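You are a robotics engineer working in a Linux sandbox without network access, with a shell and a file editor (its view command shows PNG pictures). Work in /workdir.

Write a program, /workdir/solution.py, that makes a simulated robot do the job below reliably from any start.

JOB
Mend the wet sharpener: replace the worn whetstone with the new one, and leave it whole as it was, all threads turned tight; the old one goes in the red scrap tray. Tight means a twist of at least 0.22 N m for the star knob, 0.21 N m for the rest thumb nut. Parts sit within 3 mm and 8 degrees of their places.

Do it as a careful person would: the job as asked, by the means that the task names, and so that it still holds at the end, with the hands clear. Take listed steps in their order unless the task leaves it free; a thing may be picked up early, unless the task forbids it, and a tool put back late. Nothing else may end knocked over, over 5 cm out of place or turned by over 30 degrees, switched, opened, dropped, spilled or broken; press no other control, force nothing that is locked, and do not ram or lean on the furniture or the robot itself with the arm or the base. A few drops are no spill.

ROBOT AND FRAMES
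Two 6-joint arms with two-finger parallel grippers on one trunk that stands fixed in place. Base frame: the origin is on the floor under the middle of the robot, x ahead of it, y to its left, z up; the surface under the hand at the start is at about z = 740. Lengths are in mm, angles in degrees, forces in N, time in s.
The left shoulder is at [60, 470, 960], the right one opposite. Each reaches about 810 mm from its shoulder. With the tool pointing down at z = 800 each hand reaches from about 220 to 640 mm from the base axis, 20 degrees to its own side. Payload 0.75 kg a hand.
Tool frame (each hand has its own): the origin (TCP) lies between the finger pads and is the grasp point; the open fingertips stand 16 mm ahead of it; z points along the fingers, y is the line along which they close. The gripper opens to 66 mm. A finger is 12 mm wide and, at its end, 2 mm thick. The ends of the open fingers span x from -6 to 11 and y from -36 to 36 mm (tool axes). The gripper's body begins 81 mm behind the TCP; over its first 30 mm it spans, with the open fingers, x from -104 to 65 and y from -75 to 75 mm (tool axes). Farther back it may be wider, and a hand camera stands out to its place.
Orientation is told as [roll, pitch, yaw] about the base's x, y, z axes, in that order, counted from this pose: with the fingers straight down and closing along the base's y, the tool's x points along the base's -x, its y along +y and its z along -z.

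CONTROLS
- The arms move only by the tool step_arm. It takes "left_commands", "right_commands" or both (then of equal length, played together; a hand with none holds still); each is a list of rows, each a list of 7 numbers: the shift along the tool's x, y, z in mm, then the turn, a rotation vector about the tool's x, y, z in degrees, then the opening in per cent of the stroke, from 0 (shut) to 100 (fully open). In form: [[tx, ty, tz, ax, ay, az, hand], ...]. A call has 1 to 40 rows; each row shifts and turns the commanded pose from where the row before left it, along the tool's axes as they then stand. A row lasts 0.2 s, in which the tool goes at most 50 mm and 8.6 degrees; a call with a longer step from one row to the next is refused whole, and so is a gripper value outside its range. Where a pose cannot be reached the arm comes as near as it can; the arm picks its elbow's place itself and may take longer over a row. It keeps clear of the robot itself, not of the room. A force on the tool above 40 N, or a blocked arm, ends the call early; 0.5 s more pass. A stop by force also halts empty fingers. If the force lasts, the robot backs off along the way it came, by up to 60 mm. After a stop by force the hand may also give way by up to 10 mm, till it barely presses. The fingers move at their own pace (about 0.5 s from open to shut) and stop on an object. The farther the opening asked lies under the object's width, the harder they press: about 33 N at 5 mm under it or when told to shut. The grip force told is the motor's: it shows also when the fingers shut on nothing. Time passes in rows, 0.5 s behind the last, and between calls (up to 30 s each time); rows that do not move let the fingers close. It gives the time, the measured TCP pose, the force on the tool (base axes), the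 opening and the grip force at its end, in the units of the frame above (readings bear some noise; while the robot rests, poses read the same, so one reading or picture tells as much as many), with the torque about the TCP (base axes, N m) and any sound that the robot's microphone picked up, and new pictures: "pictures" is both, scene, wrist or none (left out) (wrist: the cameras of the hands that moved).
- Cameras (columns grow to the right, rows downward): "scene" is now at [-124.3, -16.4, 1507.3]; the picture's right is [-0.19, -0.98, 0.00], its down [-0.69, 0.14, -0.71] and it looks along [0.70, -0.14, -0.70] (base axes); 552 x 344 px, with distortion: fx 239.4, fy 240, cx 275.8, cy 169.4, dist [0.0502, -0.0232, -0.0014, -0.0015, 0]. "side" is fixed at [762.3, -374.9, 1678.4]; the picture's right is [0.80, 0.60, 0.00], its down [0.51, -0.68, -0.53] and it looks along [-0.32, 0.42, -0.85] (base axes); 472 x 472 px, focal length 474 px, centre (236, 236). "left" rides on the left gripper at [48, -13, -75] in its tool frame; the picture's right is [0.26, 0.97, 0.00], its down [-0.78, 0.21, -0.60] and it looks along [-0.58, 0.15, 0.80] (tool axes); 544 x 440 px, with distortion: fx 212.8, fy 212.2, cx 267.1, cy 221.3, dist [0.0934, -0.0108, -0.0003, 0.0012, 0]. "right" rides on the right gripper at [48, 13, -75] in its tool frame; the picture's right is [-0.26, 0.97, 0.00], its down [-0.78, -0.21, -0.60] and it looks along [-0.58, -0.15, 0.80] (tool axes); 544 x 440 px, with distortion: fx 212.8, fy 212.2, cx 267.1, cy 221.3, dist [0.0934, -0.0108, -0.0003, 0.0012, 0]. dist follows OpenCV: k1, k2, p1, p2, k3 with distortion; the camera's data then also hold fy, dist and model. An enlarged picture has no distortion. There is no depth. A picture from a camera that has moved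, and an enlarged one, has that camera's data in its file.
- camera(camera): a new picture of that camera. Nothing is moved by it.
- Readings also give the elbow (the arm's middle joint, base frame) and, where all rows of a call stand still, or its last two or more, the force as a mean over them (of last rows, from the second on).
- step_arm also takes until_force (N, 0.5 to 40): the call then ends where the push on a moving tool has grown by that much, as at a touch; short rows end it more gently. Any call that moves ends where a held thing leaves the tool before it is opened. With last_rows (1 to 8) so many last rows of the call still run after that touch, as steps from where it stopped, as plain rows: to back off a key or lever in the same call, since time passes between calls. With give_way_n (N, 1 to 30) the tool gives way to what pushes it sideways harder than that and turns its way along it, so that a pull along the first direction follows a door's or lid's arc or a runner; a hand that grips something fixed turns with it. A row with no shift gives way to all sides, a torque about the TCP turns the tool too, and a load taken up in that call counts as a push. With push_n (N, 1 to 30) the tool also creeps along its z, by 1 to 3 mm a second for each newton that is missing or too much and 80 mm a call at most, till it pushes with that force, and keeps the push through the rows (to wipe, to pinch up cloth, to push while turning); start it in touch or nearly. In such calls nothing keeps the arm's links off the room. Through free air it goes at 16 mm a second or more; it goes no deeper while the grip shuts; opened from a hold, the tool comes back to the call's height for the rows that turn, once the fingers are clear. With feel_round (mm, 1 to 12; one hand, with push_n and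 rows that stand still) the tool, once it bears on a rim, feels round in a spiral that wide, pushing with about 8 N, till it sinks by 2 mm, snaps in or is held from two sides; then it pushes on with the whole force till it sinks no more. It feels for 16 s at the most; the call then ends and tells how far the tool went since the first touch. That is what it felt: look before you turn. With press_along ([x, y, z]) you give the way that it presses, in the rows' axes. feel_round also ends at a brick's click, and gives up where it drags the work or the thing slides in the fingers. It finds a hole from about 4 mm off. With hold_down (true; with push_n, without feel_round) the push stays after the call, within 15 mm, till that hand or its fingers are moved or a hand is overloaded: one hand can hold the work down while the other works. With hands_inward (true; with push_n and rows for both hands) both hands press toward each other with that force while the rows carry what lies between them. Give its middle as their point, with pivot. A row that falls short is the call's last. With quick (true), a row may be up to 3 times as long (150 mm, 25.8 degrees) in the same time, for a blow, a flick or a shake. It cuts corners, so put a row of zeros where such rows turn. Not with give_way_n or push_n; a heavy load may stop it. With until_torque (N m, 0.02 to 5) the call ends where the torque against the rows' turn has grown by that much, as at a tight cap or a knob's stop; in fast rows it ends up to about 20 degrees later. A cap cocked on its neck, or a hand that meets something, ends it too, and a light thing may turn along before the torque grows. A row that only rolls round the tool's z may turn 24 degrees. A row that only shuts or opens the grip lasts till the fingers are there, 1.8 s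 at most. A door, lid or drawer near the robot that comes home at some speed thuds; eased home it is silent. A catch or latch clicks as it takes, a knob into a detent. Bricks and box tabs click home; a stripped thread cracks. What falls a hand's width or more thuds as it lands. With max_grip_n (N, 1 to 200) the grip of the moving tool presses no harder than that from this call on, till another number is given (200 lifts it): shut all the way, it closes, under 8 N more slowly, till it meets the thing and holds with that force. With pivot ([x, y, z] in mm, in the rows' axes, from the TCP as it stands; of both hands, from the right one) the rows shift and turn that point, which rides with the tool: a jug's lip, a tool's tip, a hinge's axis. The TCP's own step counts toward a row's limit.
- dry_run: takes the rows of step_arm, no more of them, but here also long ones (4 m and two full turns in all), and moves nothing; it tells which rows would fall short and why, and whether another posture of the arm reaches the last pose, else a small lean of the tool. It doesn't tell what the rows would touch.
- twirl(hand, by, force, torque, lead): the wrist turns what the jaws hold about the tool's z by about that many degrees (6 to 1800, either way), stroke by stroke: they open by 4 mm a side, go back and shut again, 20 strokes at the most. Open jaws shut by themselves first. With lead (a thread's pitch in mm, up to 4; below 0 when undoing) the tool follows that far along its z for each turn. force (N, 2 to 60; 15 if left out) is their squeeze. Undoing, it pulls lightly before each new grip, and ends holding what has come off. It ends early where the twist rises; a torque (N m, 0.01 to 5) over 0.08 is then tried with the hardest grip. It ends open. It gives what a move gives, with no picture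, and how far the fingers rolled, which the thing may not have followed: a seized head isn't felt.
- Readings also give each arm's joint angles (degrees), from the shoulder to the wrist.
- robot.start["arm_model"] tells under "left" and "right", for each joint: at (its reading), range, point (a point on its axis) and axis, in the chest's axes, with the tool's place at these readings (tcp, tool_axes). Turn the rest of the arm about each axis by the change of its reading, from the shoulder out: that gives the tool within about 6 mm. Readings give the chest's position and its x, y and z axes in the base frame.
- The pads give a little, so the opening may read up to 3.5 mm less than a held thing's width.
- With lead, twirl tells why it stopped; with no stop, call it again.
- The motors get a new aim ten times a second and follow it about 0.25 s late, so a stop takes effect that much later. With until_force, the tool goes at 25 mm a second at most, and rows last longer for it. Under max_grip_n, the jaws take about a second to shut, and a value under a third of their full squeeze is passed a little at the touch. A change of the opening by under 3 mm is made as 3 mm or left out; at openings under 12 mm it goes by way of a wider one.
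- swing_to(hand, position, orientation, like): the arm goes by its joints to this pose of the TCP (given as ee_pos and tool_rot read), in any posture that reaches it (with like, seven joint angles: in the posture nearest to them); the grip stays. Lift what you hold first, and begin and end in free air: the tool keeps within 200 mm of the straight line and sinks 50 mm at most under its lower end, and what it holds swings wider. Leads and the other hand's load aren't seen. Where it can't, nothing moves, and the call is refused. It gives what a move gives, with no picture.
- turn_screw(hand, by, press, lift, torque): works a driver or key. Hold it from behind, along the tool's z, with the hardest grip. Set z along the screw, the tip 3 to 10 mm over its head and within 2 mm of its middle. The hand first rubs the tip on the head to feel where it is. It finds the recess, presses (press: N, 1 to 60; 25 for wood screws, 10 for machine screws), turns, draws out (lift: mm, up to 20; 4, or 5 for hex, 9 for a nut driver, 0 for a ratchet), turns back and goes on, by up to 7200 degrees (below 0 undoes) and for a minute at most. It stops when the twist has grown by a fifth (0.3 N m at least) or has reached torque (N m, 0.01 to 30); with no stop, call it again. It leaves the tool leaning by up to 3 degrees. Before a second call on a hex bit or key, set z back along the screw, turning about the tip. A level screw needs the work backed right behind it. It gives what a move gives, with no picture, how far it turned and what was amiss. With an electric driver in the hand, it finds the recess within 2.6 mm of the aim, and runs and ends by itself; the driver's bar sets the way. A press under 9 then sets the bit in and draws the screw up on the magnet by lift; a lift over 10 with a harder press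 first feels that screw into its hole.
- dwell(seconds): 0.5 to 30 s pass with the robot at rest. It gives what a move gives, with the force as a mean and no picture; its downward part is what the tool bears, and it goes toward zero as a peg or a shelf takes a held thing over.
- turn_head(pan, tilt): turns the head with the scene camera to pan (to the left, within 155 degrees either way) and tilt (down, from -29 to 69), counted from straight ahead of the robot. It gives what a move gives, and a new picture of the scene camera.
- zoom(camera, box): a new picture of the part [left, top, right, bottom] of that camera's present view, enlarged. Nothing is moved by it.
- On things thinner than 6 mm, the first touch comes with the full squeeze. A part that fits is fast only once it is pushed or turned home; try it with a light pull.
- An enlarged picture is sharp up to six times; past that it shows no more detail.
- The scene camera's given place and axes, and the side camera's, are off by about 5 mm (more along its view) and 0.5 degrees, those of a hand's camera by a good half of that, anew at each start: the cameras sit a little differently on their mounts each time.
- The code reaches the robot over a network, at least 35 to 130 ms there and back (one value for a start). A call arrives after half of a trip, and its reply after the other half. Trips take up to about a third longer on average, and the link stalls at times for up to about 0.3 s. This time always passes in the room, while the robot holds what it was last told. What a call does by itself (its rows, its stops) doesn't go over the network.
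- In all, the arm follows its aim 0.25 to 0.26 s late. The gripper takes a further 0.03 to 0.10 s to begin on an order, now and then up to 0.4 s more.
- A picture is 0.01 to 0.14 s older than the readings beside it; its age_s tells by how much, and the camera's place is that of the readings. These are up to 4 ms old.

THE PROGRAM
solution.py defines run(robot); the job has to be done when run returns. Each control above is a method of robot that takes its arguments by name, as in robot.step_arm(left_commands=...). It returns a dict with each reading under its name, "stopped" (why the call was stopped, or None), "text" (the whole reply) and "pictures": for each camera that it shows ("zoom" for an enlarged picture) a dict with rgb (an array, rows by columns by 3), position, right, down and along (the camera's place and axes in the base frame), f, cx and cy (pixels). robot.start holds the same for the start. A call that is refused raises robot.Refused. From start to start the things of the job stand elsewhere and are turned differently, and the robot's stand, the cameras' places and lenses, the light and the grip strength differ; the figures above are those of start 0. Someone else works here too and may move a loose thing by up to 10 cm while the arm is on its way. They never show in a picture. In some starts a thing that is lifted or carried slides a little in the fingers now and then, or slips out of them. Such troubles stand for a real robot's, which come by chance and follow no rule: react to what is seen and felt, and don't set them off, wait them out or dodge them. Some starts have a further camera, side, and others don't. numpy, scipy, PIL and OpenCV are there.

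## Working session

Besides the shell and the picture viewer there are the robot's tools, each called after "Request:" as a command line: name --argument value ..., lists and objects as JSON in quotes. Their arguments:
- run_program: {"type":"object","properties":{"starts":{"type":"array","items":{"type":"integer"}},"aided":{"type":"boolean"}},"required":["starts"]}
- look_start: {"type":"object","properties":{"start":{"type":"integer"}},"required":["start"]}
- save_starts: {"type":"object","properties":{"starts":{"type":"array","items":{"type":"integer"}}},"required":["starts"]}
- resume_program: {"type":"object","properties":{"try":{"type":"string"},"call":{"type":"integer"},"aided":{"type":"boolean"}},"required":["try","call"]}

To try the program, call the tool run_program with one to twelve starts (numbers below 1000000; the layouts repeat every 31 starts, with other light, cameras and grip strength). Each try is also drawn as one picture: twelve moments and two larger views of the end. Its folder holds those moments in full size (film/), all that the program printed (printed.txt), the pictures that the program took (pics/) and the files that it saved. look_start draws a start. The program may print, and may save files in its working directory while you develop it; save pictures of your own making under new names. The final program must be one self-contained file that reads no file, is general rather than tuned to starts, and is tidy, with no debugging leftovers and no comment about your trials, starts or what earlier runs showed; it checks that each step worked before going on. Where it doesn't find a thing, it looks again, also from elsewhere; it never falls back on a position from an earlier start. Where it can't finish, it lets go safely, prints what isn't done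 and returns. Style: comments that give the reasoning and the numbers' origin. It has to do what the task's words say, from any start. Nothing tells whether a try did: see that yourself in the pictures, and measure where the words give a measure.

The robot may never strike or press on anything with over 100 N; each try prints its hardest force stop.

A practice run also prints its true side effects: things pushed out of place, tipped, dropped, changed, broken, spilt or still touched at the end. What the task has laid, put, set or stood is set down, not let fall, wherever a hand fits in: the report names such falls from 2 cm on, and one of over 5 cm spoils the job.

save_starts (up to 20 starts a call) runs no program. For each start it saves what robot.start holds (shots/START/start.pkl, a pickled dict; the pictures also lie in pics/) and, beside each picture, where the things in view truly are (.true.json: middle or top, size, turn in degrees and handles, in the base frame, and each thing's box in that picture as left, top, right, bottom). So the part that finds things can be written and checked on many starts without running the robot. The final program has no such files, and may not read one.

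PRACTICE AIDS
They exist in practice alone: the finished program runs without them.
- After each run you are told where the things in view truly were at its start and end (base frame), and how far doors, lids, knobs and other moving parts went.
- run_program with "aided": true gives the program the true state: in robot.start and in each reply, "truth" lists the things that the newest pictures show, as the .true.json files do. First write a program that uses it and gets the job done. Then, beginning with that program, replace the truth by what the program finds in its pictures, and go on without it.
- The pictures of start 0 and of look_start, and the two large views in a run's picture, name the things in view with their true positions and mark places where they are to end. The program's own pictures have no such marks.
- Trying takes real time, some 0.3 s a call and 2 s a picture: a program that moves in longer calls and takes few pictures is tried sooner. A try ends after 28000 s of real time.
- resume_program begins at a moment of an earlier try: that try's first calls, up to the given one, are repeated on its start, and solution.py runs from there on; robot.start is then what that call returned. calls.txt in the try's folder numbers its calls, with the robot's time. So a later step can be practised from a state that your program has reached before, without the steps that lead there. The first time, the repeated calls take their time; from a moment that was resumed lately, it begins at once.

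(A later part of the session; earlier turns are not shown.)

```bash
cd /workdir && sed -n '/===== 17/,$p' runs/031_start63/dbg.txt | cut -c1-230 | head -90
```

```text
 700 ===== 17 fit and tighten the left thumb nut t 1149.3 wall 1992 cpu 68
 702   travel [ -90. -269.   50.] tilt 6 yaw 60 miss [-0.6  -0.07 -0.44  0.01 -0.25  0.27] bias [-0.05  0.36 -0.36 -0.16  0.44 -0.47] play [ 0.12  0.08  0.08 -0.07 -0.09  0.04]
 703   look r 0.0 0 innov [0. 0. 0. 0. 0. 0.] at [ -92. -272.   38.]
 703   seen left thumb nut 0.96 48 [ -92.56 -272.71    0.5 ] err [-1.6 -0.7  0.5] yaw 150.0/222.0 tilt 0.3/0
 704   settle 1 tol 1.5 [-0.45 -1.01 -5.96] -> [-0.33 -0.04  0.37  0.18 -0.34 -0.  ]
 706   slide True 13:(-0.4,-0.6,-0.3) 4:(0.6,0.6,0.3) rot [ 0.11  0.06 -0.15] F [-0.1, -0.8, 1.2]
 707   look r 0.0 0 innov [0. 0. 0. 0. 0. 0.] at [ -93. -273.   14.]
 707   seen left thumb nut 0.9 53 [ -92.82 -272.43    0.42] err [-1.8 -0.5  0.4] yaw 150.0/222.0 tilt 0.2/0
 708   settle 1 tol 0.9 [ 0.61  0.71 -3.59] -> [-0.86  0.07  0.02  0.09 -0.04  0.08]
 710   took left thumb nut 27.2 32.8 [ 1.9  -0.   20.99]
 712   slide True 4:(-0.8,-0.5,-0.4) 7:(-0.8,-0.9,-0.2) rot [-0.24  0.3   0.01] F [1.4, 0.5, -2.0]
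 713 STOPPED stopped in row 9 (right hand): the held thing left the tool; the commanded pose is now the measured one
 713 TEXT heard: thud
 713 !!! Trying to fit and tighten the left thumb nut: stopped in row 9 (right hand): the held thing left the tool; the commanded pose is now the measured one.
 716   look r 0.88 131 innov [-1.42 -0.28  0.59 -0.11 -0.1  -0.02] at [ -89. -269.  136.]
 716   UNSEEN left thumb nut 0.24 14 [ -82.19 -267.53  128.98] err [-45.   28.4 129. ] yaw 150.2/76.0 tilt 1.6/180 BAD
 718   look r 0.8 136 innov [-0.48  0.07 -0.01 -0.06 -0.05  0.  ] at [ -89. -268.  204.]
 718   UNSEEN left thumb nut 0.0 0 [ -89.59 -270.49    0.  ] err [-52.6  25.5   0. ] yaw 150.2/76.0 tilt 0.0/180 BAD
 718   seen left thumb nut 1.0 31 [ -37.45 -296.75    0.43] err [-0.4 -0.7  0.4] yaw -0.0/76.0 tilt 0.6/180
 720   travel [ -34. -297.   49.] tilt 6 yaw 0 miss [ 0.55  0.56 -0.08  0.01 -0.05  0.07] bias [ 0.01  0.33 -0.37 -0.11  0.68  0.13] play [ 0.13  0.08  0.04 -0.06 -0.03 -0.02]
 721   look r 1.0 21 innov [ 0.24 -0.15  0.02 -0.02 -0.05 -0.01] at [ -38. -298.   37.]
 721   seen left thumb nut 0.76 38 [ -38.84 -296.58   -0.12] err [-1.8 -0.6 -0.1] yaw -0.0/76.0 tilt 0.2/180
 722   settle 1 tol 1.5 [-0.4   1.1  -5.45] -> [ 0.18  0.08 -0.42 -0.12 -0.2  -0.05]
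 724   slide True 13:(0.4,0.1,0.3) 4:(1.1,0.6,0.6) rot [ 0.14 -0.24 -0.02] F [-1.3, 0.5, 1.7]
 725   look r 0.0 0 innov [0. 0. 0. 0. 0. 0.] at [ -41. -297.   13.]
 725   seen left thumb nut 0.75 44 [ -39.98 -296.16   -0.24] err [-3.  -0.1 -0.2] yaw -0.0/76.0 tilt 0.3/180
 727   settle 2 tol 0.9 [ 1.33  0.73 -3.62] -> [ 0.32 -0.47  0.37 -0.04 -0.09 -0.07]
 729   took left thumb nut 26.9 32.8 [ 0.71  0.   20.94]
 731   slide True 4:(-0.2,-0.1,-0.4) 7:(0.4,-0.1,-0.4) rot [-0.03 -0.14  0.03] F [0.2, 0.4, -2.7]
 732   travel [-47.  92. 172.] tilt 6 yaw -90 miss [-2.76 -0.71 -1.19 -0.37  0.01 -0.43] bias [-0.06  0.2  -0.36 -0.07  0.64 -0.62] play [ 0.15  0.06  0.05 -0.07 -0.01  0.02]
 733   look r 0.95 167 innov [ 0.84  0.07 -0.73  0.01  0.08  0.06] at [-46.  96. 154.]
 733   held left thumb nut 0.26 14 [0. 0. 0. 0. 0. 0.]  err [0.5 3.4 2.1] yaw -89.9/-15.0 tilt 0.6/175 BAD
 736   settle 3 tol 1.5 [ -1.47  -1.44 -12.14] -> [-0.42  0.06 -1.29 -0.08  0.08 -0.07]
 737   look r 0.96 166 innov [ 0.38 -0.19 -0.81 -0.04  0.08  0.06] at [-46.  96. 146.]
 737   held left thumb nut 0.38 21 [-0.85  0.02  3.44 -0.07  0.34 -0.06] SLID err [-0.3  2.2 -1.8] yaw -89.8/-15.0 tilt 0.7/175
 743   slide True 10:(-0.2,0.2,-0.7) 7:(-0.6,-0.1,-0.7) 4:(-0.7,-0.7,-3.5) 1:(-0.2,-1.8,-1.8) -2:(0.3,-2.5,0.5) rot [-0.55  0.16 -0.21] F [3.4, 5.6, 1.9]
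 747   slide True 14:(0.2,0.2,2.2) 28:(1.5,1.2,-3.7) rot [ 0.19 -0.4   0.15] F [-2.9, -3.7, -2.2]
 748   look r 0.86 234 innov [ 0.52 -0.02  0.69  0.12  0.32 -0.11] at [-50.  96. 175.]
 748   seen left thumb nut 0.78 35 [-46.73  95.58 117.03] err [ 0.3 -0.4 -4. ] yaw -89.8/-15.0 tilt 0.2/180
 748 !!! Trying to fit and tighten the left thumb nut: it does not sit in its place.
 751   travel [-47.  91. 166.] tilt 12 yaw -90 miss [-0.77  0.88 -0.89 -0.08 -0.17  0.34] bias [-0.18  0.13 -0.43  0.01  0.51 -0.3 ] play [ 0.13  0.06  0.05 -0.05  0.01  0.04]
 752   look r 0.98 194 innov [-0.25  0.1  -0.02 -0.09 -0.08  0.03] at [-47.  94. 155.]
 752   seen left thumb nut 0.98 39 [-46.67  95.2  114.75] err [ 0.3 -0.8 -6.3] yaw -89.8/-15.0 tilt 0.2/180 BAD
 753   settle 1 tol 1.5 [ 0.19  1.44 -8.42] -> [ 0.94  0.22  0.85 -0.02 -0.43  0.08]
 755   slide True 13:(-0.1,0.8,-0.0) 4:(-0.3,-0.1,-0.1) rot [-0.05  0.06  0.23] F [-0.7, -0.3, 1.5]
 756   look r 0.95 151 innov [-0.06  0.07 -1.05 -0.16 -0.23  0.14] at [-47.  95. 129.]
 756   seen left thumb nut 0.98 49 [-46.7   94.97 115.76] err [ 0.3 -1.  -5.2] yaw -89.8/-15.0 tilt 0.2/180 BAD
 757   settle 1 tol 0.9 [ 0.28  0.16 -3.46] -> [-0.07  0.01 -1.13 -0.02  0.03  0.09]
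 759   took left thumb nut 27.2 33.4 [-0.26 -0.   21.6 ]
 765   slide True 5:(0.2,-0.1,-0.1) 9:(0.6,-0.2,-1.7) 14:(-0.0,0.1,0.6) 19:(0.4,-0.5,-0.2) 24:(0.3,-0.5,-0.9) 28:(-0.2,-0.2,-0.6) rot [-0.03  0.08 -0.  ] F [0.3, 1.1, -2.7]
 766   travel [-47.  91. 172.] tilt 12 yaw -90 miss [-0.37 -0.46 -0.11 -0.19  0.01 -0.24] bias [-0.19  0.1  -0.45  0.09  0.54 -0.34] play [ 0.14  0.06  0.05 -0.05  0.03  0.09]
 767   look r 0.99 184 innov [-0.13 -0.5   0.33  0.11  0.05 -0.04] at [-46.  97. 152.]
 767   held left thumb nut 0.73 43 [-0.04 -0.2   0.13 -0.27 -0.09 -0.46]  err [ 0.  -0.2 -5.3] yaw -89.4/-15.0 tilt 0.8/179 BAD
 768   settle 1 tol 1.5 [-1.14 -1.9  -9.74] -> [-0.51 -0.61 -0.54 -0.15  0.06  0.32]
 769   look r 0.99 172 innov [ 0.18  0.08  0.04 -0.01  0.02 -0.04] at [-46.  95. 142.]
 769   held left thumb nut 0.73 44 [ 0.06 -0.12 -0.13 -0.06  0.19 -0.1 ]  err [-0.4 -0.9 -5.7] yaw -90.2/-15.0 tilt 0.3/180 BAD
 774   slide True 10:(-0.2,-0.2,-0.5) 7:(-0.5,0.3,-1.6) 4:(-0.4,-0.6,-0.2) 1:(-0.5,-0.2,-1.4) -2:(0.7,0.9,2.0) rot [ 0.28 -0.26 -0.08] F [-1.9, -3.4, 0.3]
 778   slide True 14:(0.0,-0.3,-0.5) 28:(0.7,0.0,-0.1) rot [ 0.14 -0.22 -0.07] F [-0.3, 0.7, -1.4]
 779   look r 1.0 208 innov [ 0.05 -0.02  0.3   0.05 -0.03 -0.04] at [-47.  94. 163.]
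 779   seen left thumb nut 0.84 42 [-46.51  95.34 117.59] err [ 0.5  0.4 -3.4] yaw -89.9/-15.0 tilt 0.5/180
 779 !!! Trying to fit and tighten the left thumb nut: it does not sit in its place.
 782   travel [-47.  91. 166.] tilt 12 yaw -90 miss [-0.2   0.01 -0.14  0.13  0.19  0.02] bias [-0.18  0.11 -0.46  0.06  0.52 -0.27] play [ 0.13  0.06  0.05 -0.04  0.02  0.07]
 783   look r 0.99 194 innov [ 0.11  0.07 -0.25 -0.05  0.   -0.02] at [-47.  95. 156.]
 783   seen left thumb nut 0.89 34 [-46.88  95.3  114.46] err [ 0.1  0.3 -6.5] yaw -89.9/-15.0 tilt 0.3/180 BAD
 784   settle 1 tol 1.5 [ 0.49  0.29 -9.52] -> [-0.56  0.26  0.15 -0.1   0.15 -0.11]
 786   slide True 13:(0.4,-0.3,0.9) 4:(-0.8,0.8,0.3) rot [-0.21 -0.1   0.03] F [-0.2, 0.1, 1.6]
 787   look r 0.96 152 innov [-0.46  0.02 -0.5  -0.09 -0.13  0.16] at [-47.  94. 128.]
 787   seen left thumb nut 0.82 49 [-46.98  95.07 116.45] err [ 0.   0.1 -4.5] yaw -89.9/-15.0 tilt 0.1/180 BAD
 788   settle 1 tol 0.9 [-0.42  0.88 -1.86] -> [-0.48  0.05 -0.07 -0.01  0.2   0.2 ]
 790   took left thumb nut 27.2 32.6 [ 0.1   0.   19.64]
 796   slide True 5:(0.3,-0.5,-0.8) 9:(0.6,-0.5,-0.1) 14:(0.6,-0.4,0.7) 18:(0.8,-0.7,-0.4) 23:(0.8,-0.3,-0.3) 28:(-0.8,-2.1,-4.7) rot [-0.74  0.48 -0.24] F [4.6, 5.3, -0.5]
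 797   travel [-47.  91. 170.] tilt 12 yaw -90 miss [-0.17  0.64 -0.6   0.08 -0.15 -0.32] bias [-0.2   0.1  -0.44  0.05  0.51 -0.33] play [ 0.13  0.07  0.03 -0.05 -0.04  0.06]
 798   look r 0.99 185 innov [ 0.21 -0.29  0.34  0.09  0.07 -0.04] at [-46.  95. 151.]
 798   held left thumb nut 0.57 34 [ 0.19 -0.25  0.13 -0.29 -0.04 -0.5 ]  err [-0.5 -0.5 -4.3] yaw -89.3/-15.0 tilt 0.4/180 BAD
 799   settle 1 tol 1.5 [-0.57 -0.47 -8.68] -> [-0.91  0.23 -0.47 -0.23 -0.04  0.09]
 800   look r 1.0 173 innov [ 0.12 -0.08  0.1   0.01  0.01 -0.  ] at [-46.  94. 142.]
 800   held left thumb nut 0.57 34 [ 0.08 -0.08 -0.04  0.07  0.1   0.12]  err [-0.1 -0.1 -4.8] yaw -90.3/-16.0 tilt 0.1/180 BAD
 806   settle 6 tol 0.8 [-0.88  1.07 -1.17] -> [ 0.11 -0.2   0.52 -0.03 -0.02  0.  ]
 811   slide True 10:(1.1,1.1,2.6) 7:(-0.0,0.2,0.2) 4:(0.3,0.4,0.3) 1:(-0.2,0.1,-1.0) -2:(0.3,0.4,0.0) rot [ 0.15 -0.09  0.09] F [1.2, 0.8, 0.5]
 815   slide True 14:(0.3,0.3,0.4) 28:(0.2,0.2,0.4) rot [-0.06 -0.04  0.19] F [-0.8, -0.4, -1.2]
 816   look r 1.0 207 innov [ 0.02 -0.2   0.03  0.04 -0.01 -0.01] at [-47.  93. 163.]
 816   seen left thumb nut 0.76 38 [-46.66  95.04 118.18] err [ 0.4  0.  -2.8] yaw -90.1/-16.0 tilt 0.2/180
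 816 !!! Trying to fit and tighten the left thumb nut: it does not sit in its place.
 819   travel [-47.  91. 167.] tilt 12 yaw -90 miss [ 0.   -0.19 -0.58  0.11 -0.09 -0.11] bias [-0.24  0.09 -0.41  0.11  0.46 -0.36] play [ 0.11  0.05  0.02 -0.05 -0.03  0.05]
 820   look r 0.97 192 innov [-0.1   0.13 -0.14  0.01 -0.02  0.02] at [-48.  94. 156.]
 820   seen left thumb nut 0.85 41 [-46.77  94.95 116.43] err [ 0.2 -0.1 -4.6] yaw -90.1/-16.0 tilt 0.2/180 BAD
 821   settle 1 tol 1.5 [ 0.77  0.9  -7.23] -> [-0.19  0.29  1.01  0.02 -0.05  0.11]
 823   slide True 13:(0.5,0.6,1.1) 4:(0.3,0.4,0.3) rot [-0.06 -0.06 -0.15] F [0.7, 0.3, 0.8]
 824   look r 0.98 156 innov [-0.15 -0.28 -0.8  -0.13 -0.13  0.11] at [-48.  94. 129.]
 824   seen left thumb nut 0.78 47 [-46.98  94.65 116.74] err [-0.  -0.4 -4.3] yaw -90.1/-16.0 tilt 0.4/180 BAD
```

```bash
cd /workdir && sed -n '/===== 5/,/===== 6/p' runs/031_start64/dbg.txt | cut -c1-250; sed -n '/===== 11/,$p' runs/031_start64/dbg.txt | cut -c1-250 | head -90
```

```text
  21 ===== 5 take off the drip feeder t 85.7 wall 225 cpu 34
  22   travel [105.   0. 239.] tilt 40 yaw 180 miss [-0.77 -0.56 -1.8  -0.1   0.19 -0.29] bias [-0.08  0.07  0.19  0.09  0.06 -0.1 ] play [-0.03  0.02  0.01 -0.12 -0.03  0.05]
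  23   look r 0.89 885 innov [-0.56  0.92 -0.68 -0.15 -0.07  0.26] at [116.  -0. 235.]
  23   seen drip feeder 1.0 86 [114.     0.02 101.63] err [ 0.1  0.  -1.2] yaw 0.2/0.0 tilt 0.2/0
  25   settle 2 tol 1.5 [ -1.67   0.2  -11.42] -> [-0.89 -0.55 -1.57  0.06  0.43 -0.31]
  32   slide True 68:(0.5,0.1,1.5) 57:(-0.0,-1.6,-0.9) 46:(-0.1,-0.2,-1.0) 36:(-0.3,0.2,-1.0) 25:(0.3,0.6,1.0) 15:(1.2,1.6,5.0) 4:(1.6,1.3,4.0) rot [ 0.53 -0.52 -0.22] F [-1.6, -2.1, 0.8]
  33   look r 0.83 722 innov [-0.21  0.05  1.14 -0.09 -0.05  0.05] at [113.  -2. 144.]
  33   seen drip feeder 0.97 154 [113.96   0.08 102.01] err [-0.   0.  -0.8] yaw -0.1/0.0 tilt 0.1/0
  34   settle 1 tol 0.9 [1.26 2.05 2.24] -> [ 0.34  0.38  0.4   0.06  0.06 -0.11]
  36   took drip feeder 49.0 33.1 [-25.86  -0.    45.41]
  40   slide True 5:(-1.6,-1.8,-7.6) 10:(0.3,1.4,0.4) 15:(-0.4,-0.3,-0.6) 20:(-1.1,0.1,0.4) rot [-0.07  0.28  0.15] F [-0.7, -2.0, -2.0]
  42   travel [ -92. -351.   96.] tilt 40 yaw 90 miss [ 1.52  1.53 -0.13  0.36 -0.32  0.05] bias [-0.05  0.24  0.   -0.15  0.4  -0.25] play [-0.02  0.04  0.01 -0.05 -0.05  0.03]
  43   look r 1.0 44 innov [ 0.1   0.17 -0.32  0.03  0.07 -0.05] at [ -94. -362.   45.]
  43   held drip feeder 0.97 162 [-0.26 -0.12 -0.27 -0.08 -0.25  0.07]  err [ 0.7  0.7 -1. ] yaw -90.1/270.0 tilt 0.4/0
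  43   seen scrap tray 0.95 19 [  70.73 -275.36    0.  ] err [ 0.7 -0.4  0. ] yaw 90.4/0.0 tilt 0.0/0
  45 STOPPED stopped in row 3 (right hand): the force on the tool passed its limit at 40 N (the readings are from after the stop); the commanded pose is now the measured one
  45   settle 2 tol 1.5 [  1.62   1.35 -39.86] -> [  0.06   1.79 -10.17   1.18   0.22  -0.41]
  45 !!! Trying to take off the drip feeder: stopped in row 3 (right hand): the force on the tool passed its limit at 40 N (the readings are from after the stop); the commanded pose is now the measured one.
  46   travel [ -92. -351.   96.] tilt 40 yaw 90 miss [-0.73 -0.08  1.53  0.01 -0.23 -0.11] bias [ 0.03 -0.84  0.   -0.28  2.28 -0.64] play [-0.05  0.05  0.02 -0.07 -0.04  0.03]
  47   look r 1.0 46 innov [ 0.01  0.24 -0.42  0.06  0.08 -0.07] at [ -91. -360.   44.]
  47   held drip feeder 0.36 57 [-9.75  0.11 11.54  0.04 -0.39 -0.12] SLID err [-0.3 -0.2 -0.2] yaw -89.8/-90.0 tilt 0.5/1
  47   seen scrap tray 0.95 20 [  70.73 -275.29   -0.  ] err [ 0.7 -0.3 -0. ] yaw 90.3/0.0 tilt 0.0/0
  48   settle 1 tol 1.5 [ -0.54  -0.02 -23.53] -> [ 0.96  0.65  0.51 -0.11 -0.02  0.15]
  50   slide True 1:(0.3,0.6,-0.6) -2:(-0.5,-0.1,-1.9) rot [-0.14  0.24  0.02] F [-2.4, -0.4, 6.1]
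  58   slide True 14:(0.4,-0.2,1.6) 28:(-0.5,-0.7,2.4) 42:(-0.6,-0.5,1.4) 56:(-1.1,-0.4,1.6) 70:(-1.7,-0.9,1.1) 84:(-2.3,-1.5,0.6) rot [0.41 0.1  0.17] F [0.1, -0.6, -2.2]
  59   look r 1.0 38 innov [ 0.06  0.13 -0.32  0.04  0.08 -0.11] at [ -89. -357.  144.]
  59   seen drip feeder 0.99 79 [ -91.71 -358.91   -0.15] err [0.3 0.  0. ] yaw -90.0/-90.0 tilt 0.1/0
  59 ===== 6 take off the left thumb nut t 154.3 wall 334 cpu 37
 397 ===== 11 put the worn stone in the scrap tray t 712.2 wall 1243 cpu 51
 399   travel [ 30. -34. 143.] tilt 24 yaw 45 miss [-0.91 -1.18 -0.42 -0.12  0.04  0.04] bias [ 0.04 -0.55 -0.2  -0.09  0.95 -0.09] play [-0.02  0.06 -0.05 -0.12  0.    0.03]
 400   look r 0.93 741 innov [-0.04 -0.2  -0.32  0.02  0.02  0.04] at [ 33. -31. 132.]
 400   seen worn stone 0.98 588 [-0.04 -0.11 85.04] err [-0.  -0.1  0. ] yaw -0.0/0.0 tilt 0.2/0
 401   settle 1 tol 1.5 [-1.2  -1.36 -6.5 ] -> [ 0.16  0.01  0.85 -0.05  0.09 -0.07]
 403   slide True 15:(-0.9,-1.1,-0.2) 4:(-0.7,-0.4,0.3) rot [-0.18  0.15  0.33] F [0.8, -0.4, 1.3]
 404   look r 0.92 706 innov [ 0.02 -0.2   0.09 -0.02  0.01 -0.01] at [ 33. -32. 103.]
 404   seen worn stone 0.95 564 [-0.07 -0.2  85.04] err [-0.1 -0.2  0. ] yaw -0.0/0.0 tilt 0.1/0
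 407   settle 3 tol 0.9 [-0.91 -0.35 -3.58] -> [-0.72  0.15 -0.88 -0.06  0.14  0.36]
 409   took worn stone 40.6 32.2 [ 8.99 45.   24.89]
 412   slide True 4:(-0.3,-2.1,-1.6) 9:(-0.0,-1.7,-0.8) 13:(-0.9,-2.6,-2.4) rot [-0.57  0.13  0.1 ] F [1.4, 1.9, -6.9]
 413 STOPPED stopped in row 8 (right hand): the held thing left the tool; the commanded pose is now the measured one
 413 !!! Trying to put the worn stone in the scrap tray: stopped in row 8 (right hand): the held thing left the tool; the commanded pose is now the measured one.
 416   look r 0.89 74 innov [-0.13 -0.35 -0.42  0.06 -0.01  0.02] at [ 38. -38. 179.]
 416   UNSEEN worn stone 0.37 159 [ 0.87 -5.27 76.28] err [  5.7   3.6 -12.7] yaw 1.1/26.0 tilt 1.4/6 BAD
 418   look r 0.82 104 innov [ 0.1  -0.36 -0.68  0.12 -0.01  0.2 ] at [ 38. -39. 234.]
 418   seen worn stone 0.7 203 [-2.42 -1.71 77.6 ] err [  2.3   6.6 -11.4] yaw 1.0/26.0 tilt 4.2/6 BAD
 418 !!! Giving up: neither hand can bring the worn stone to its place. Not done: put the worn stone in the scrap tray; fit the new stone; fit the stone flange; fit and tighten the star knob; fit the tool rest; fit and tighten the right thumb nut; fi
 419   travel [-157. -542.  289.] tilt 2 yaw -2 miss [-0.54 -0.23 -6.88  1.39 -0.   -0.19] bias [ 0.85  0.1  -0.74 -0.97  1.27  0.87] play [-0.01  0.07 -0.01 -0.12  0.    0.01]
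 419 !!! END t 748.5 wall 1293 cpu 54
```

```bash
cd /workdir && ls runs | wc -l; for d in runs/0[12]*_start* runs/03*_start*; do f=$d/dbg.txt; [ -f $f ] || f=$d/printed.txt; n=$(grep -c "=====" $f); s=$(grep -n "left the tool\|slipped out\|SLID" $f | grep -v "!!!.*left the tool" | cut -c1-150 | head -5); echo "$d steps $n"; [ -n "$s" ] && echo "$s"; done 2>/dev/null | tail -150
```

```text
67
runs/010_start0 steps 0
runs/011_start0 steps 0
runs/012_start0 steps 0
runs/012_start5 steps 0
runs/013_start0 steps 0
runs/014_start0 steps 0
runs/015_start0 steps 0
5:  STOPPED 121 stopped in row 9 (left hand): the held thing left the tool; the commanded pose is now the measured one
runs/016_start0 steps 0
runs/017_start0 steps 0
runs/018_start0 steps 0
runs/019_start0 steps 0
runs/020_start0 steps 0
33:  STOPPED 251 stopped in row 9 (right hand): the held thing left the tool; the commanded pose is now the measured one
runs/021_start0 steps 4
runs/022_start0 steps 0
runs/022_start41 steps 0
runs/022_start42 steps 0
runs/023_start0 steps 6
runs/023_start5 steps 6
runs/024_start5 steps 0
runs/025_start5 steps 0
runs/026_start0 steps 9
runs/026_start2 steps 9
runs/026_start5 steps 9
runs/027_start0 steps 13
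runs/027_start2 steps 13
runs/027_start5 steps 11
runs/027_start7 steps 12
runs/028_start0 steps 5
runs/029_start1 steps 13
232: 451 STOPPED stopped in row 6 (left hand): the held thing left the tool; the commanded pose is now the measured one
runs/029_start3 steps 15
runs/029_start4 steps 22
runs/029_start7 steps 15
runs/029_start8 steps 15
runs/029_start9 steps 18
runs/030_start32 steps 13
94: 218 STOPPED stopped in row 7 (right hand): the held thing left the tool; the commanded pose is now the measured one
runs/030_start33 steps 19
runs/030_start36 steps 19
250: 465 STOPPED stopped in row 9 (right hand): the held thing left the tool; the commanded pose is now the measured one
387: 741   held left thumb nut 0.79 41 [-0.52  0.11  3.56 -0.    0.84  0.01] SLID err [-0.3 -0.5 -0.4] yaw -0.4/60.0 tilt 0.9/2
runs/030_start37 steps 19
runs/030_start41 steps 19
225: 466   held new stone 0.72 166 [ 1.38  0.67  4.21 -1.06 -1.48  0.93] SLID err [-0.  -0.2 -1.1] yaw 29.9/33.0 tilt 2.1/3
runs/030_start43 steps 19
runs/030_start44 steps 19
runs/030_start45 steps 19
39:  51 STOPPED stopped in row 10 (right hand): the held thing left the tool; the commanded pose is now the measured one
135: 343 STOPPED stopped in row 6 (right hand): the held thing left the tool; the commanded pose is now the measured one
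runs/030_start47 steps 19
208: 413   held new stone 0.78 126 [ 2.65  0.97 -2.32  0.09  0.06 -0.09] SLID err [-0.9  1.   1.1] yaw 60.2/58.0 tilt 0.3/0
runs/030_start49 steps 19
runs/030_start51 steps 19
runs/030_start52 steps 19
runs/031_start53 steps 19
147: 323   held star knob 0.31 17 [ 0.7  -0.37  0.29  0.79  0.65 -8.64] SLID err [ 0.3  0.3 -0.5] yaw -63.3/29.0 tilt 1.9/0
230: 433   held stone flange 0.87 107 [-0.52  0.16  4.35 -0.19 -0.51 -0.  ] SLID err [ 0.8 -0.2 -0.4] yaw 0.3/3.0 tilt 0.5/1
runs/031_start54 steps 19
352: 729 STOPPED stopped in row 6 (right hand): the held thing left the tool; the commanded pose is now the measured one
runs/031_start55 steps 19
runs/031_start56 steps 19
runs/031_start57 steps 19
runs/031_start58 steps 19
runs/031_start59 steps 19
runs/031_start60 steps 19
229: 444   held stone flange 0.89 101 [-0.97  0.32  3.4   0.05 -0.8   0.01] SLID err [ 1.  -0.4 -1. ] yaw 0.1/2.0 tilt 0.9/0
runs/031_start61 steps 19
runs/031_start62 steps 19
212: 434   held new stone 0.93 140 [-2.02  0.71  4.6  -1.84 -9.83  1.11] SLID err [-0.1  0.6 -0.4] yaw 59.8/59.0 tilt 10.5/10
runs/031_start63 steps 18
36:  48   held drip feeder 0.91 137 [-1.27 -0.3   3.36 -0.1   0.72 -0.42] SLID err [-1.4  0.4 -0.1] yaw -89.6/-90.0 tilt 0.8/1
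39:  49 STOPPED stopped in row 5 (right hand): the held thing left the tool; the commanded pose is now the measured one
145: 328   held star knob 0.38 20 [-0.58  0.22 -2.05 -0.02  0.15  5.35] SLID err [-0.  -0.4 -0.2] yaw -5.2/82.0 tilt 0.9/0
358: 713 STOPPED stopped in row 9 (right hand): the held thing left the tool; the commanded pose is now the measured one
381: 737   held left thumb nut 0.38 21 [-0.85  0.02  3.44 -0.07  0.34 -0.06] SLID err [-0.3  2.2 -1.8] yaw -89.8/-15.0 tilt 0.7/175
runs/031_start64 steps 12
43:  47   held drip feeder 0.36 57 [-9.75  0.11 11.54  0.04 -0.39 -0.12] SLID err [-0.3 -0.2 -0.2] yaw -89.8/-90.0 tilt 0.5/1
195: 413 STOPPED stopped in row 8 (right hand): the held thing left the tool; the commanded pose is now the measured one
```

```bash
cd /workdir && for s in "029_start1 451" "030_start32 218" "030_start36 465" "030_start45 51" "030_start45 343" "031_start54 729" "031_start63 49"; do set -- $s; echo "--- $1"; n=$(grep -n "^ *$2 STOPPED" runs/$1/dbg.txt | cut -d: -f1); sed -n "$((n-4)),$((n+9))p" runs/$1/dbg.txt | cut -c1-175; done
```

```text
--- 029_start1
 442   seen new stone 0.73 163 [-16.59 214.61   6.05] err [ 0.3 -0.4 -0. ] yaw 30.2/30.0 tilt 6.1/6
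 446   settle 4 tol 0.9 [ 1.84 -1.79 -2.32] -> [-0.49  0.18 -0.05  0.13 -0.   -0.22]
 448   took new stone 39.6 33.2 [ 8.42 44.81 24.34]
 450   slide True 4:(0.8,0.2,1.0) 7:(2.2,-0.5,2.4) rot [-0.09 -0.76 -0.13] F [2.7, -2.1, -8.2]
 451 STOPPED stopped in row 6 (left hand): the held thing left the tool; the commanded pose is now the measured one
 451 !!! Trying to fit the new stone: stopped in row 6 (left hand): the held thing left the tool; the commanded pose is now the measured one.
 454   look l 0.82 197 innov [ 0.3  -0.75  0.28  0.07  0.1  -0.07] at [-66. 211.  49.]
 454   UNSEEN new stone 0.06 9 [-12.85 210.52  48.34] err [ 4.1 -2.5 42.3] yaw 34.5/32.0 tilt 5.8/6 BAD
 454   UNSEEN new stone 0.06 11 [-15.77 207.27  43.94] err [ 1.4 -6.2 37.9] yaw 34.3/32.0 tilt 5.6/6 BAD
 456   look l 0.84 218 innov [ 0.45 -1.18  0.6   0.27  0.05  0.05] at [-71. 214. 109.]
 456   UNSEEN new stone 0.05 13 [-14.52 210.78  47.92] err [ 2.5 -2.2 41.9] yaw 34.5/32.0 tilt 5.6/6 BAD
 456   UNSEEN new stone 0.11 23 [-21.13 217.87  46.89] err [-4.   4.8 40.9] yaw 34.5/32.0 tilt 5.0/6 BAD
 456   seen new stone 0.89 158 [-17.85 214.25   6.66] err [-0.8  1.   0.6] yaw -0.1/32.0 tilt 5.9/6
 458   travel [-65. 216.  60.] tilt 23 yaw -92 miss [-0.06 -1.23  1.7  -0.07  0.11  0.17] bias [-0.01  0.35  0.34 -0.87  0.33  0.62] play [ 0.05  0.07  0.06  0.02 -0.06  0.13]
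--- 030_start32
 208   seen right thumb nut 0.83 48 [-47.01 -95.03 128.33] err [ 0.  -0.   0.3] yaw -0.0/58.0 tilt 0.1/0
 211   settle 3 tol 0.9 [ 2.22  1.69 -2.41] -> [ 0.31 -0.42  0.15 -0.02  0.01 -0.02]
 213   took right thumb nut 27.2 32.7 [ 2.03 -0.   21.71]
 217   slide True 4:(-0.3,-0.3,0.6) 8:(0.6,0.6,0.6) 12:(-0.2,0.0,-0.1) 16:(0.7,0.4,0.3) rot [ 0.04 -0.01 -0.02] F [-0.1, -1.0, -3.0]
 218 STOPPED stopped in row 7 (right hand): the held thing left the tool; the commanded pose is now the measured one
 218 TEXT heard: thud
 218 !!! Trying to take off the right thumb nut: stopped in row 7 (right hand): the held thing left the tool; the commanded pose is now the measured one.
 221   look r 0.83 344 innov [ 0.19  0.95  0.72 -0.24 -0.13  0.08] at [ -88. -240.  166.]
 221   seen right thumb nut 1.0 34 [ -81.46 -232.13    0.1 ] err [-0.5 -0.1  0.1] yaw 14.6/74.0 tilt 0.1/0
 221 ===== 8 take off the tool rest t 407.4 wall 681 cpu 26
 222   travel [-47.  -7. 170.] tilt 0 yaw 90 miss [ 1.12 -0.39  2.3   0.16 -0.08 -0.05] bias [ 0.02  0.15  0.    0.12  0.27 -0.29] play [ 0.13  0.03  0.04 -0.06 -0.11  0.01]
 223   look r 0.87 751 innov [ 0.06 -0.24  0.01  0.1   0.02  0.01] at [-48.  -7. 157.]
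 223   seen tool rest 0.95 211 [-46.98   0.08 112.13] err [ 0.   0.  -0.1] yaw 0.1/0.0 tilt 0.4/0
 224   settle 1 tol 1.5 [ 0.94 -1.43 -5.28] -> [-0.81  0.97  0.3  -0.06 -0.03  0.04]
--- 030_start36
 459   seen stone flange 0.94 121 [ -93.61 -185.15   -0.47] err [-0.6 -0.1 -0.5] yaw -29.9/-31.0 tilt 0.3/0
 460   settle 1 tol 0.9 [ 0.19 -0.77 -3.29] -> [-0.46 -0.48  0.55 -0.04  0.04 -0.09]
 462   took stone flange 24.3 33.1 [ 2.41  0.   21.06]
 464   slide True 4:(2.3,1.3,1.1) 7:(1.5,1.1,0.8) rot [ 0.23 -0.37 -0.08] F [1.2, -0.2, -3.5]
 465 STOPPED stopped in row 9 (right hand): the held thing left the tool; the commanded pose is now the measured one
 465 !!! Trying to fit the stone flange: stopped in row 9 (right hand): the held thing left the tool; the commanded pose is now the measured one.
 468   look r 0.92 73 innov [ 1.23  0.15 -1.45  0.21 -1.08  0.96] at [ -95. -188.  145.]
 468   seen stone flange 0.99 74 [ -98.91 -188.43   -0.14] err [-1.9 -0.4 -0.1] yaw -30.0/-32.0 tilt 0.2/0
 470   travel [ -97. -188.   48.] tilt 0 yaw 0 miss [-0.12  1.14  0.9  -0.11 -0.21 -0.58] bias [-0.15  0.13  0.2   0.31  0.04 -1.06] play [ 0.02  0.05  0.06 -0.03  0.02  0.01]
 471   look r 0.69 11 innov [-0.67 -0.   -0.73 -0.    0.33  0.  ] at [ -99. -190.   35.]
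 471   seen stone flange 0.92 109 [ -98.23 -188.64   -0.61] err [-1.3 -0.6 -0.6] yaw -30.0/-32.0 tilt 0.2/0
 472   settle 1 tol 1.5 [ 0.64  1.44 -5.49] -> [-0.18  0.7   0.23  0.24  0.02  0.17]
 474   slide True 12:(0.6,0.9,-0.6) 4:(-1.5,-0.2,-1.4) rot [-0.03  0.48  0.24] F [-0.2, 0.2, 1.5]
 475   look r 0.79 11 innov [-0.66  0.01 -0.77  0.01  0.33 -0.  ] at [ -97. -189.   15.]
--- 030_start45
  50   look r 0.98 41 innov [-1.    0.82 -0.47  0.17  0.29 -0.  ] at [ -91. -360.   47.]
  50   held drip feeder 0.9 149 [ 0.2  -0.13 -0.21 -0.42 -0.54 -0.27]  err [-1.   0.7 -0.7] yaw -90.0/-90.0 tilt 0.6/0
  50   UNSEEN scrap tray 1.0 11 [  65.8  -274.3    -0.06] err [-4.2  0.7 -0.1] yaw 90.3/0.0 tilt 0.3/0 BAD
  50   UNSEEN scrap tray 1.0 12 [  66.04 -275.06   -0.12] err [-3.9 -0.1 -0.1] yaw 0.9/0.0 tilt 0.6/0
  51 STOPPED stopped in row 10 (right hand): the held thing left the tool; the commanded pose is now the measured one
  51   settle 1 tol 1.5 [ -0.65   0.15 -42.05] -> [  0.56   1.72 -20.53   1.33  -0.12  -0.37]
  51 !!! Trying to take off the drip feeder: stopped in row 10 (right hand): the held thing left the tool; the commanded pose is now the measured one.
  54   look r 1.0 38 innov [-1.1   0.46 -0.12  0.11  0.22  0.03] at [ -93. -361.   70.]
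  54   seen drip feeder 0.8 102 [ -97.   -360.48    0.63] err [-2.2  0.1 -2. ] yaw -91.1/-90.0 tilt 2.6/6
  54 ===== 6 take off the left thumb nut t 126.0 wall 195 cpu 23
  55   travel [-207. -491.  287.] tilt 1 yaw -5 miss [-0.82 -1.91  2.58 -0.9   0.14 -0.12] bias [-0.08 -0.33 -0.09  0.08  0.19 -0.21] play [ 0.03 -0.02 -0.08 -0.06  0.04  0.06
  56   travel [-47.  95. 170.] tilt 0 yaw -54 miss [ 1.14 -4.56  0.79 -0.24 -0.28 -0.16] bias [ 0.13 -0.64  1.63 -0.   -0.16  0.01] play [-0.01 -0.01  0.   -0.03  0.04 -0.  ]
  57   look l 0.87 604 innov [ 0.25  0.32 -0.5  -0.2   0.03  0.2 ] at [-48. 100. 159.]
  57   seen left thumb nut 0.92 45 [-46.84  95.14 121.12] err [0.2 0.2 0.1] yaw -0.0/0.0 tilt 0.2/0
--- 030_start45
 292   settle 6 tol 1.0 [-3.9  -0.77 -9.7 ] -> [0.   0.28 0.81 0.11 0.05 0.  ]
 304   settle 8 tol 1.0 [-0.66 -0.38 -4.71] -> [-2.14 -0.32 -3.18 -0.5   0.43  0.14]
 318   settle 5 tol 1.0 [ -0.9   -2.25 -11.3 ] -> [ 0.14 -0.31  1.71  0.31 -0.26 -0.05]
 341   settle 6 tol 1.0 [-0.34 -0.36 -0.95] -> [ 0.76  0.52 -0.6   0.21 -0.14  0.  ]
 343 STOPPED stopped in row 6 (right hand): the held thing left the tool; the commanded pose is now the measured one
 343    roll -288 q5 10.16 twist 0.03 gap 0.0
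 345    roll -5.73 q5 5.03 twist 0.06 gap 51.8
 347 STOPPED stopped in row 11 (right hand): the arm was blocked (hand on something outside); the commanded pose is now the measured one
 347 !!! Trying to take off the star knob: stopped in row 11 (right hand): the arm was blocked (hand on something outside); the commanded pose is now the measured one.
 351   travel [ -0.  -0. 174.] tilt 2 yaw 36 miss [ 2.08 -1.29  3.08  0.2  -0.11 -0.26] bias [ 4.44  0.26 -0.27  1.3   0.37 -0.06] play [-0.02  0.06 -0.05 -0.09 -0.05 -0.  ]
 352   look r 0.95 929 innov [ 0.15 -0.18  0.3  -0.05 -0.02  0.01] at [ -4.   0. 160.]
 352   seen star knob 0.91 42 [  0.04  -0.07 125.72] err [ 0.  -0.1 -0.8] yaw 5.2/23.0 tilt 0.0/0
 354   settle 2 tol 1.5 [ 2.29 -1.14 -0.81] -> [ 0.03 -1.18  1.09 -0.24  0.08  0.24]
 357   slide True 20:(0.7,0.2,2.4) 11:(0.0,0.6,1.8) 2:(-0.5,-0.1,0.1) rot [-0.05  0.21 -0.03] F [-2.4, -1.3, -0.7]
--- 031_start54
 722   seen left thumb nut 0.9 54 [ -96.23 -273.16    0.81] err [-1.2 -1.1  0.8] yaw 135.3/80.0 tilt 0.2/0
 724   settle 2 tol 0.9 [-0.88 -0.47 -3.32] -> [-0.84  0.07 -0.59 -0.02  0.19 -0.01]
 726   took left thumb nut 27.4 32.9 [ 0.95 -0.   21.54]
 728   slide True 4:(1.1,0.6,1.2) 7:(0.1,-0.3,1.2) rot [-0.03 -0.25 -0.02] F [-0.2, 0.7, -2.8]
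 729 STOPPED stopped in row 6 (right hand): the held thing left the tool; the commanded pose is now the measured one
 729 !!! Trying to fit and tighten the left thumb nut: stopped in row 6 (right hand): the held thing left the tool; the commanded pose is now the measured one.
 732   look r 0.82 75 innov [-1.76 -0.11  0.73 -0.09 -0.17  0.02] at [ -96. -272.  100.]
 732   seen left thumb nut 1.0 38 [ -93.01 -271.86    0.15] err [-0.   0.2  0.1] yaw 135.4/50.0 tilt 0.2/0
 733   travel [ -91. -269.   49.] tilt 6 yaw 60 miss [ 1.37 -1.33  0.75  0.07 -0.39  0.02] bias [ 0.26 -0.07  0.29 -0.07  0.11 -0.61] play [ 0.07 -0.06 -0.01 -0.11 -0.04  0.06
 734   look r 0.62 5 innov [-0.19  0.18 -0.06  0.03  0.05  0.06] at [ -94. -270.   37.]
 734   seen left thumb nut 0.94 47 [ -93.1  -272.09    0.44] err [-0.1 -0.1  0.4] yaw 135.4/50.0 tilt 0.2/0
 735   settle 1 tol 1.5 [ 0.97 -1.66 -4.57] -> [ 0.4   0.24 -0.43 -0.02  0.07  0.  ]
 737   slide True 13:(-1.9,-0.3,-0.3) 4:(1.0,1.3,1.3) rot [ 0.13  0.08 -0.05] F [0.2, 0.0, 1.1]
 738   look r 0.0 0 innov [0. 0. 0. 0. 0. 0.] at [ -93. -273.   13.]
--- 031_start63
  48   look r 0.98 44 innov [-1.5  -0.39  0.12  0.04  0.15 -0.33] at [ -93. -361.   46.]
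  48   held drip feeder 0.91 137 [-1.27 -0.3   3.36 -0.1   0.72 -0.42] SLID err [-1.4  0.4 -0.1] yaw -89.6/-90.0 tilt 0.8/1
  48   UNSEEN scrap tray 1.0 10 [  71.21 -274.56    0.05] err [1.2 0.4 0.1] yaw 89.7/0.0 tilt 0.1/0
  48   UNSEEN scrap tray 0.59 33 [  35.71 -275.25    1.04] err [-34.4  -0.3   1. ] yaw -0.3/0.0 tilt 0.8/0 BAD
  49 STOPPED stopped in row 5 (right hand): the held thing left the tool; the commanded pose is now the measured one
  49   settle 1 tol 1.5 [  0.35   1.12 -37.08] -> [  0.07   1.76 -28.66   1.26  -0.1   -0.31]
  49 !!! Trying to take off the drip feeder: stopped in row 5 (right hand): the held thing left the tool; the commanded pose is now the measured one.
  52   look r 1.0 45 innov [-1.42 -0.41  0.16  0.06  0.12 -0.29] at [ -89. -359.   80.]
  52   seen drip feeder 0.96 107 [ -91.21 -361.34   -0.25] err [-1.5  0.4  0.1] yaw -89.5/-89.0 tilt 0.4/0
  52 ===== 6 take off the left thumb nut t 137.2 wall 322 cpu 41
  53   travel [-47.  95. 170.] tilt 2 yaw 54 miss [ 1.52  1.77  0.73 -0.19 -0.32  0.03] bias [-0.1  -0.07  0.05 -0.1  -0.04 -0.15] play [ 0.06  0.01 -0.05 -0.09 -0.11  0.03]
  54   look r 0.88 634 innov [ 1.   -0.28 -0.29 -0.2  -0.    0.02] at [-51.  92. 161.]
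  54   seen left thumb nut 1.0 48 [-46.91  94.92 120.6 ] err [ 0.1 -0.  -0.4] yaw -0.0/0.0 tilt 0.2/0
  57   settle 3 tol 1.5 [ 2.39  1.17 -6.23] -> [-0.95  0.2  -0.34 -0.15  0.34  0.24]
```

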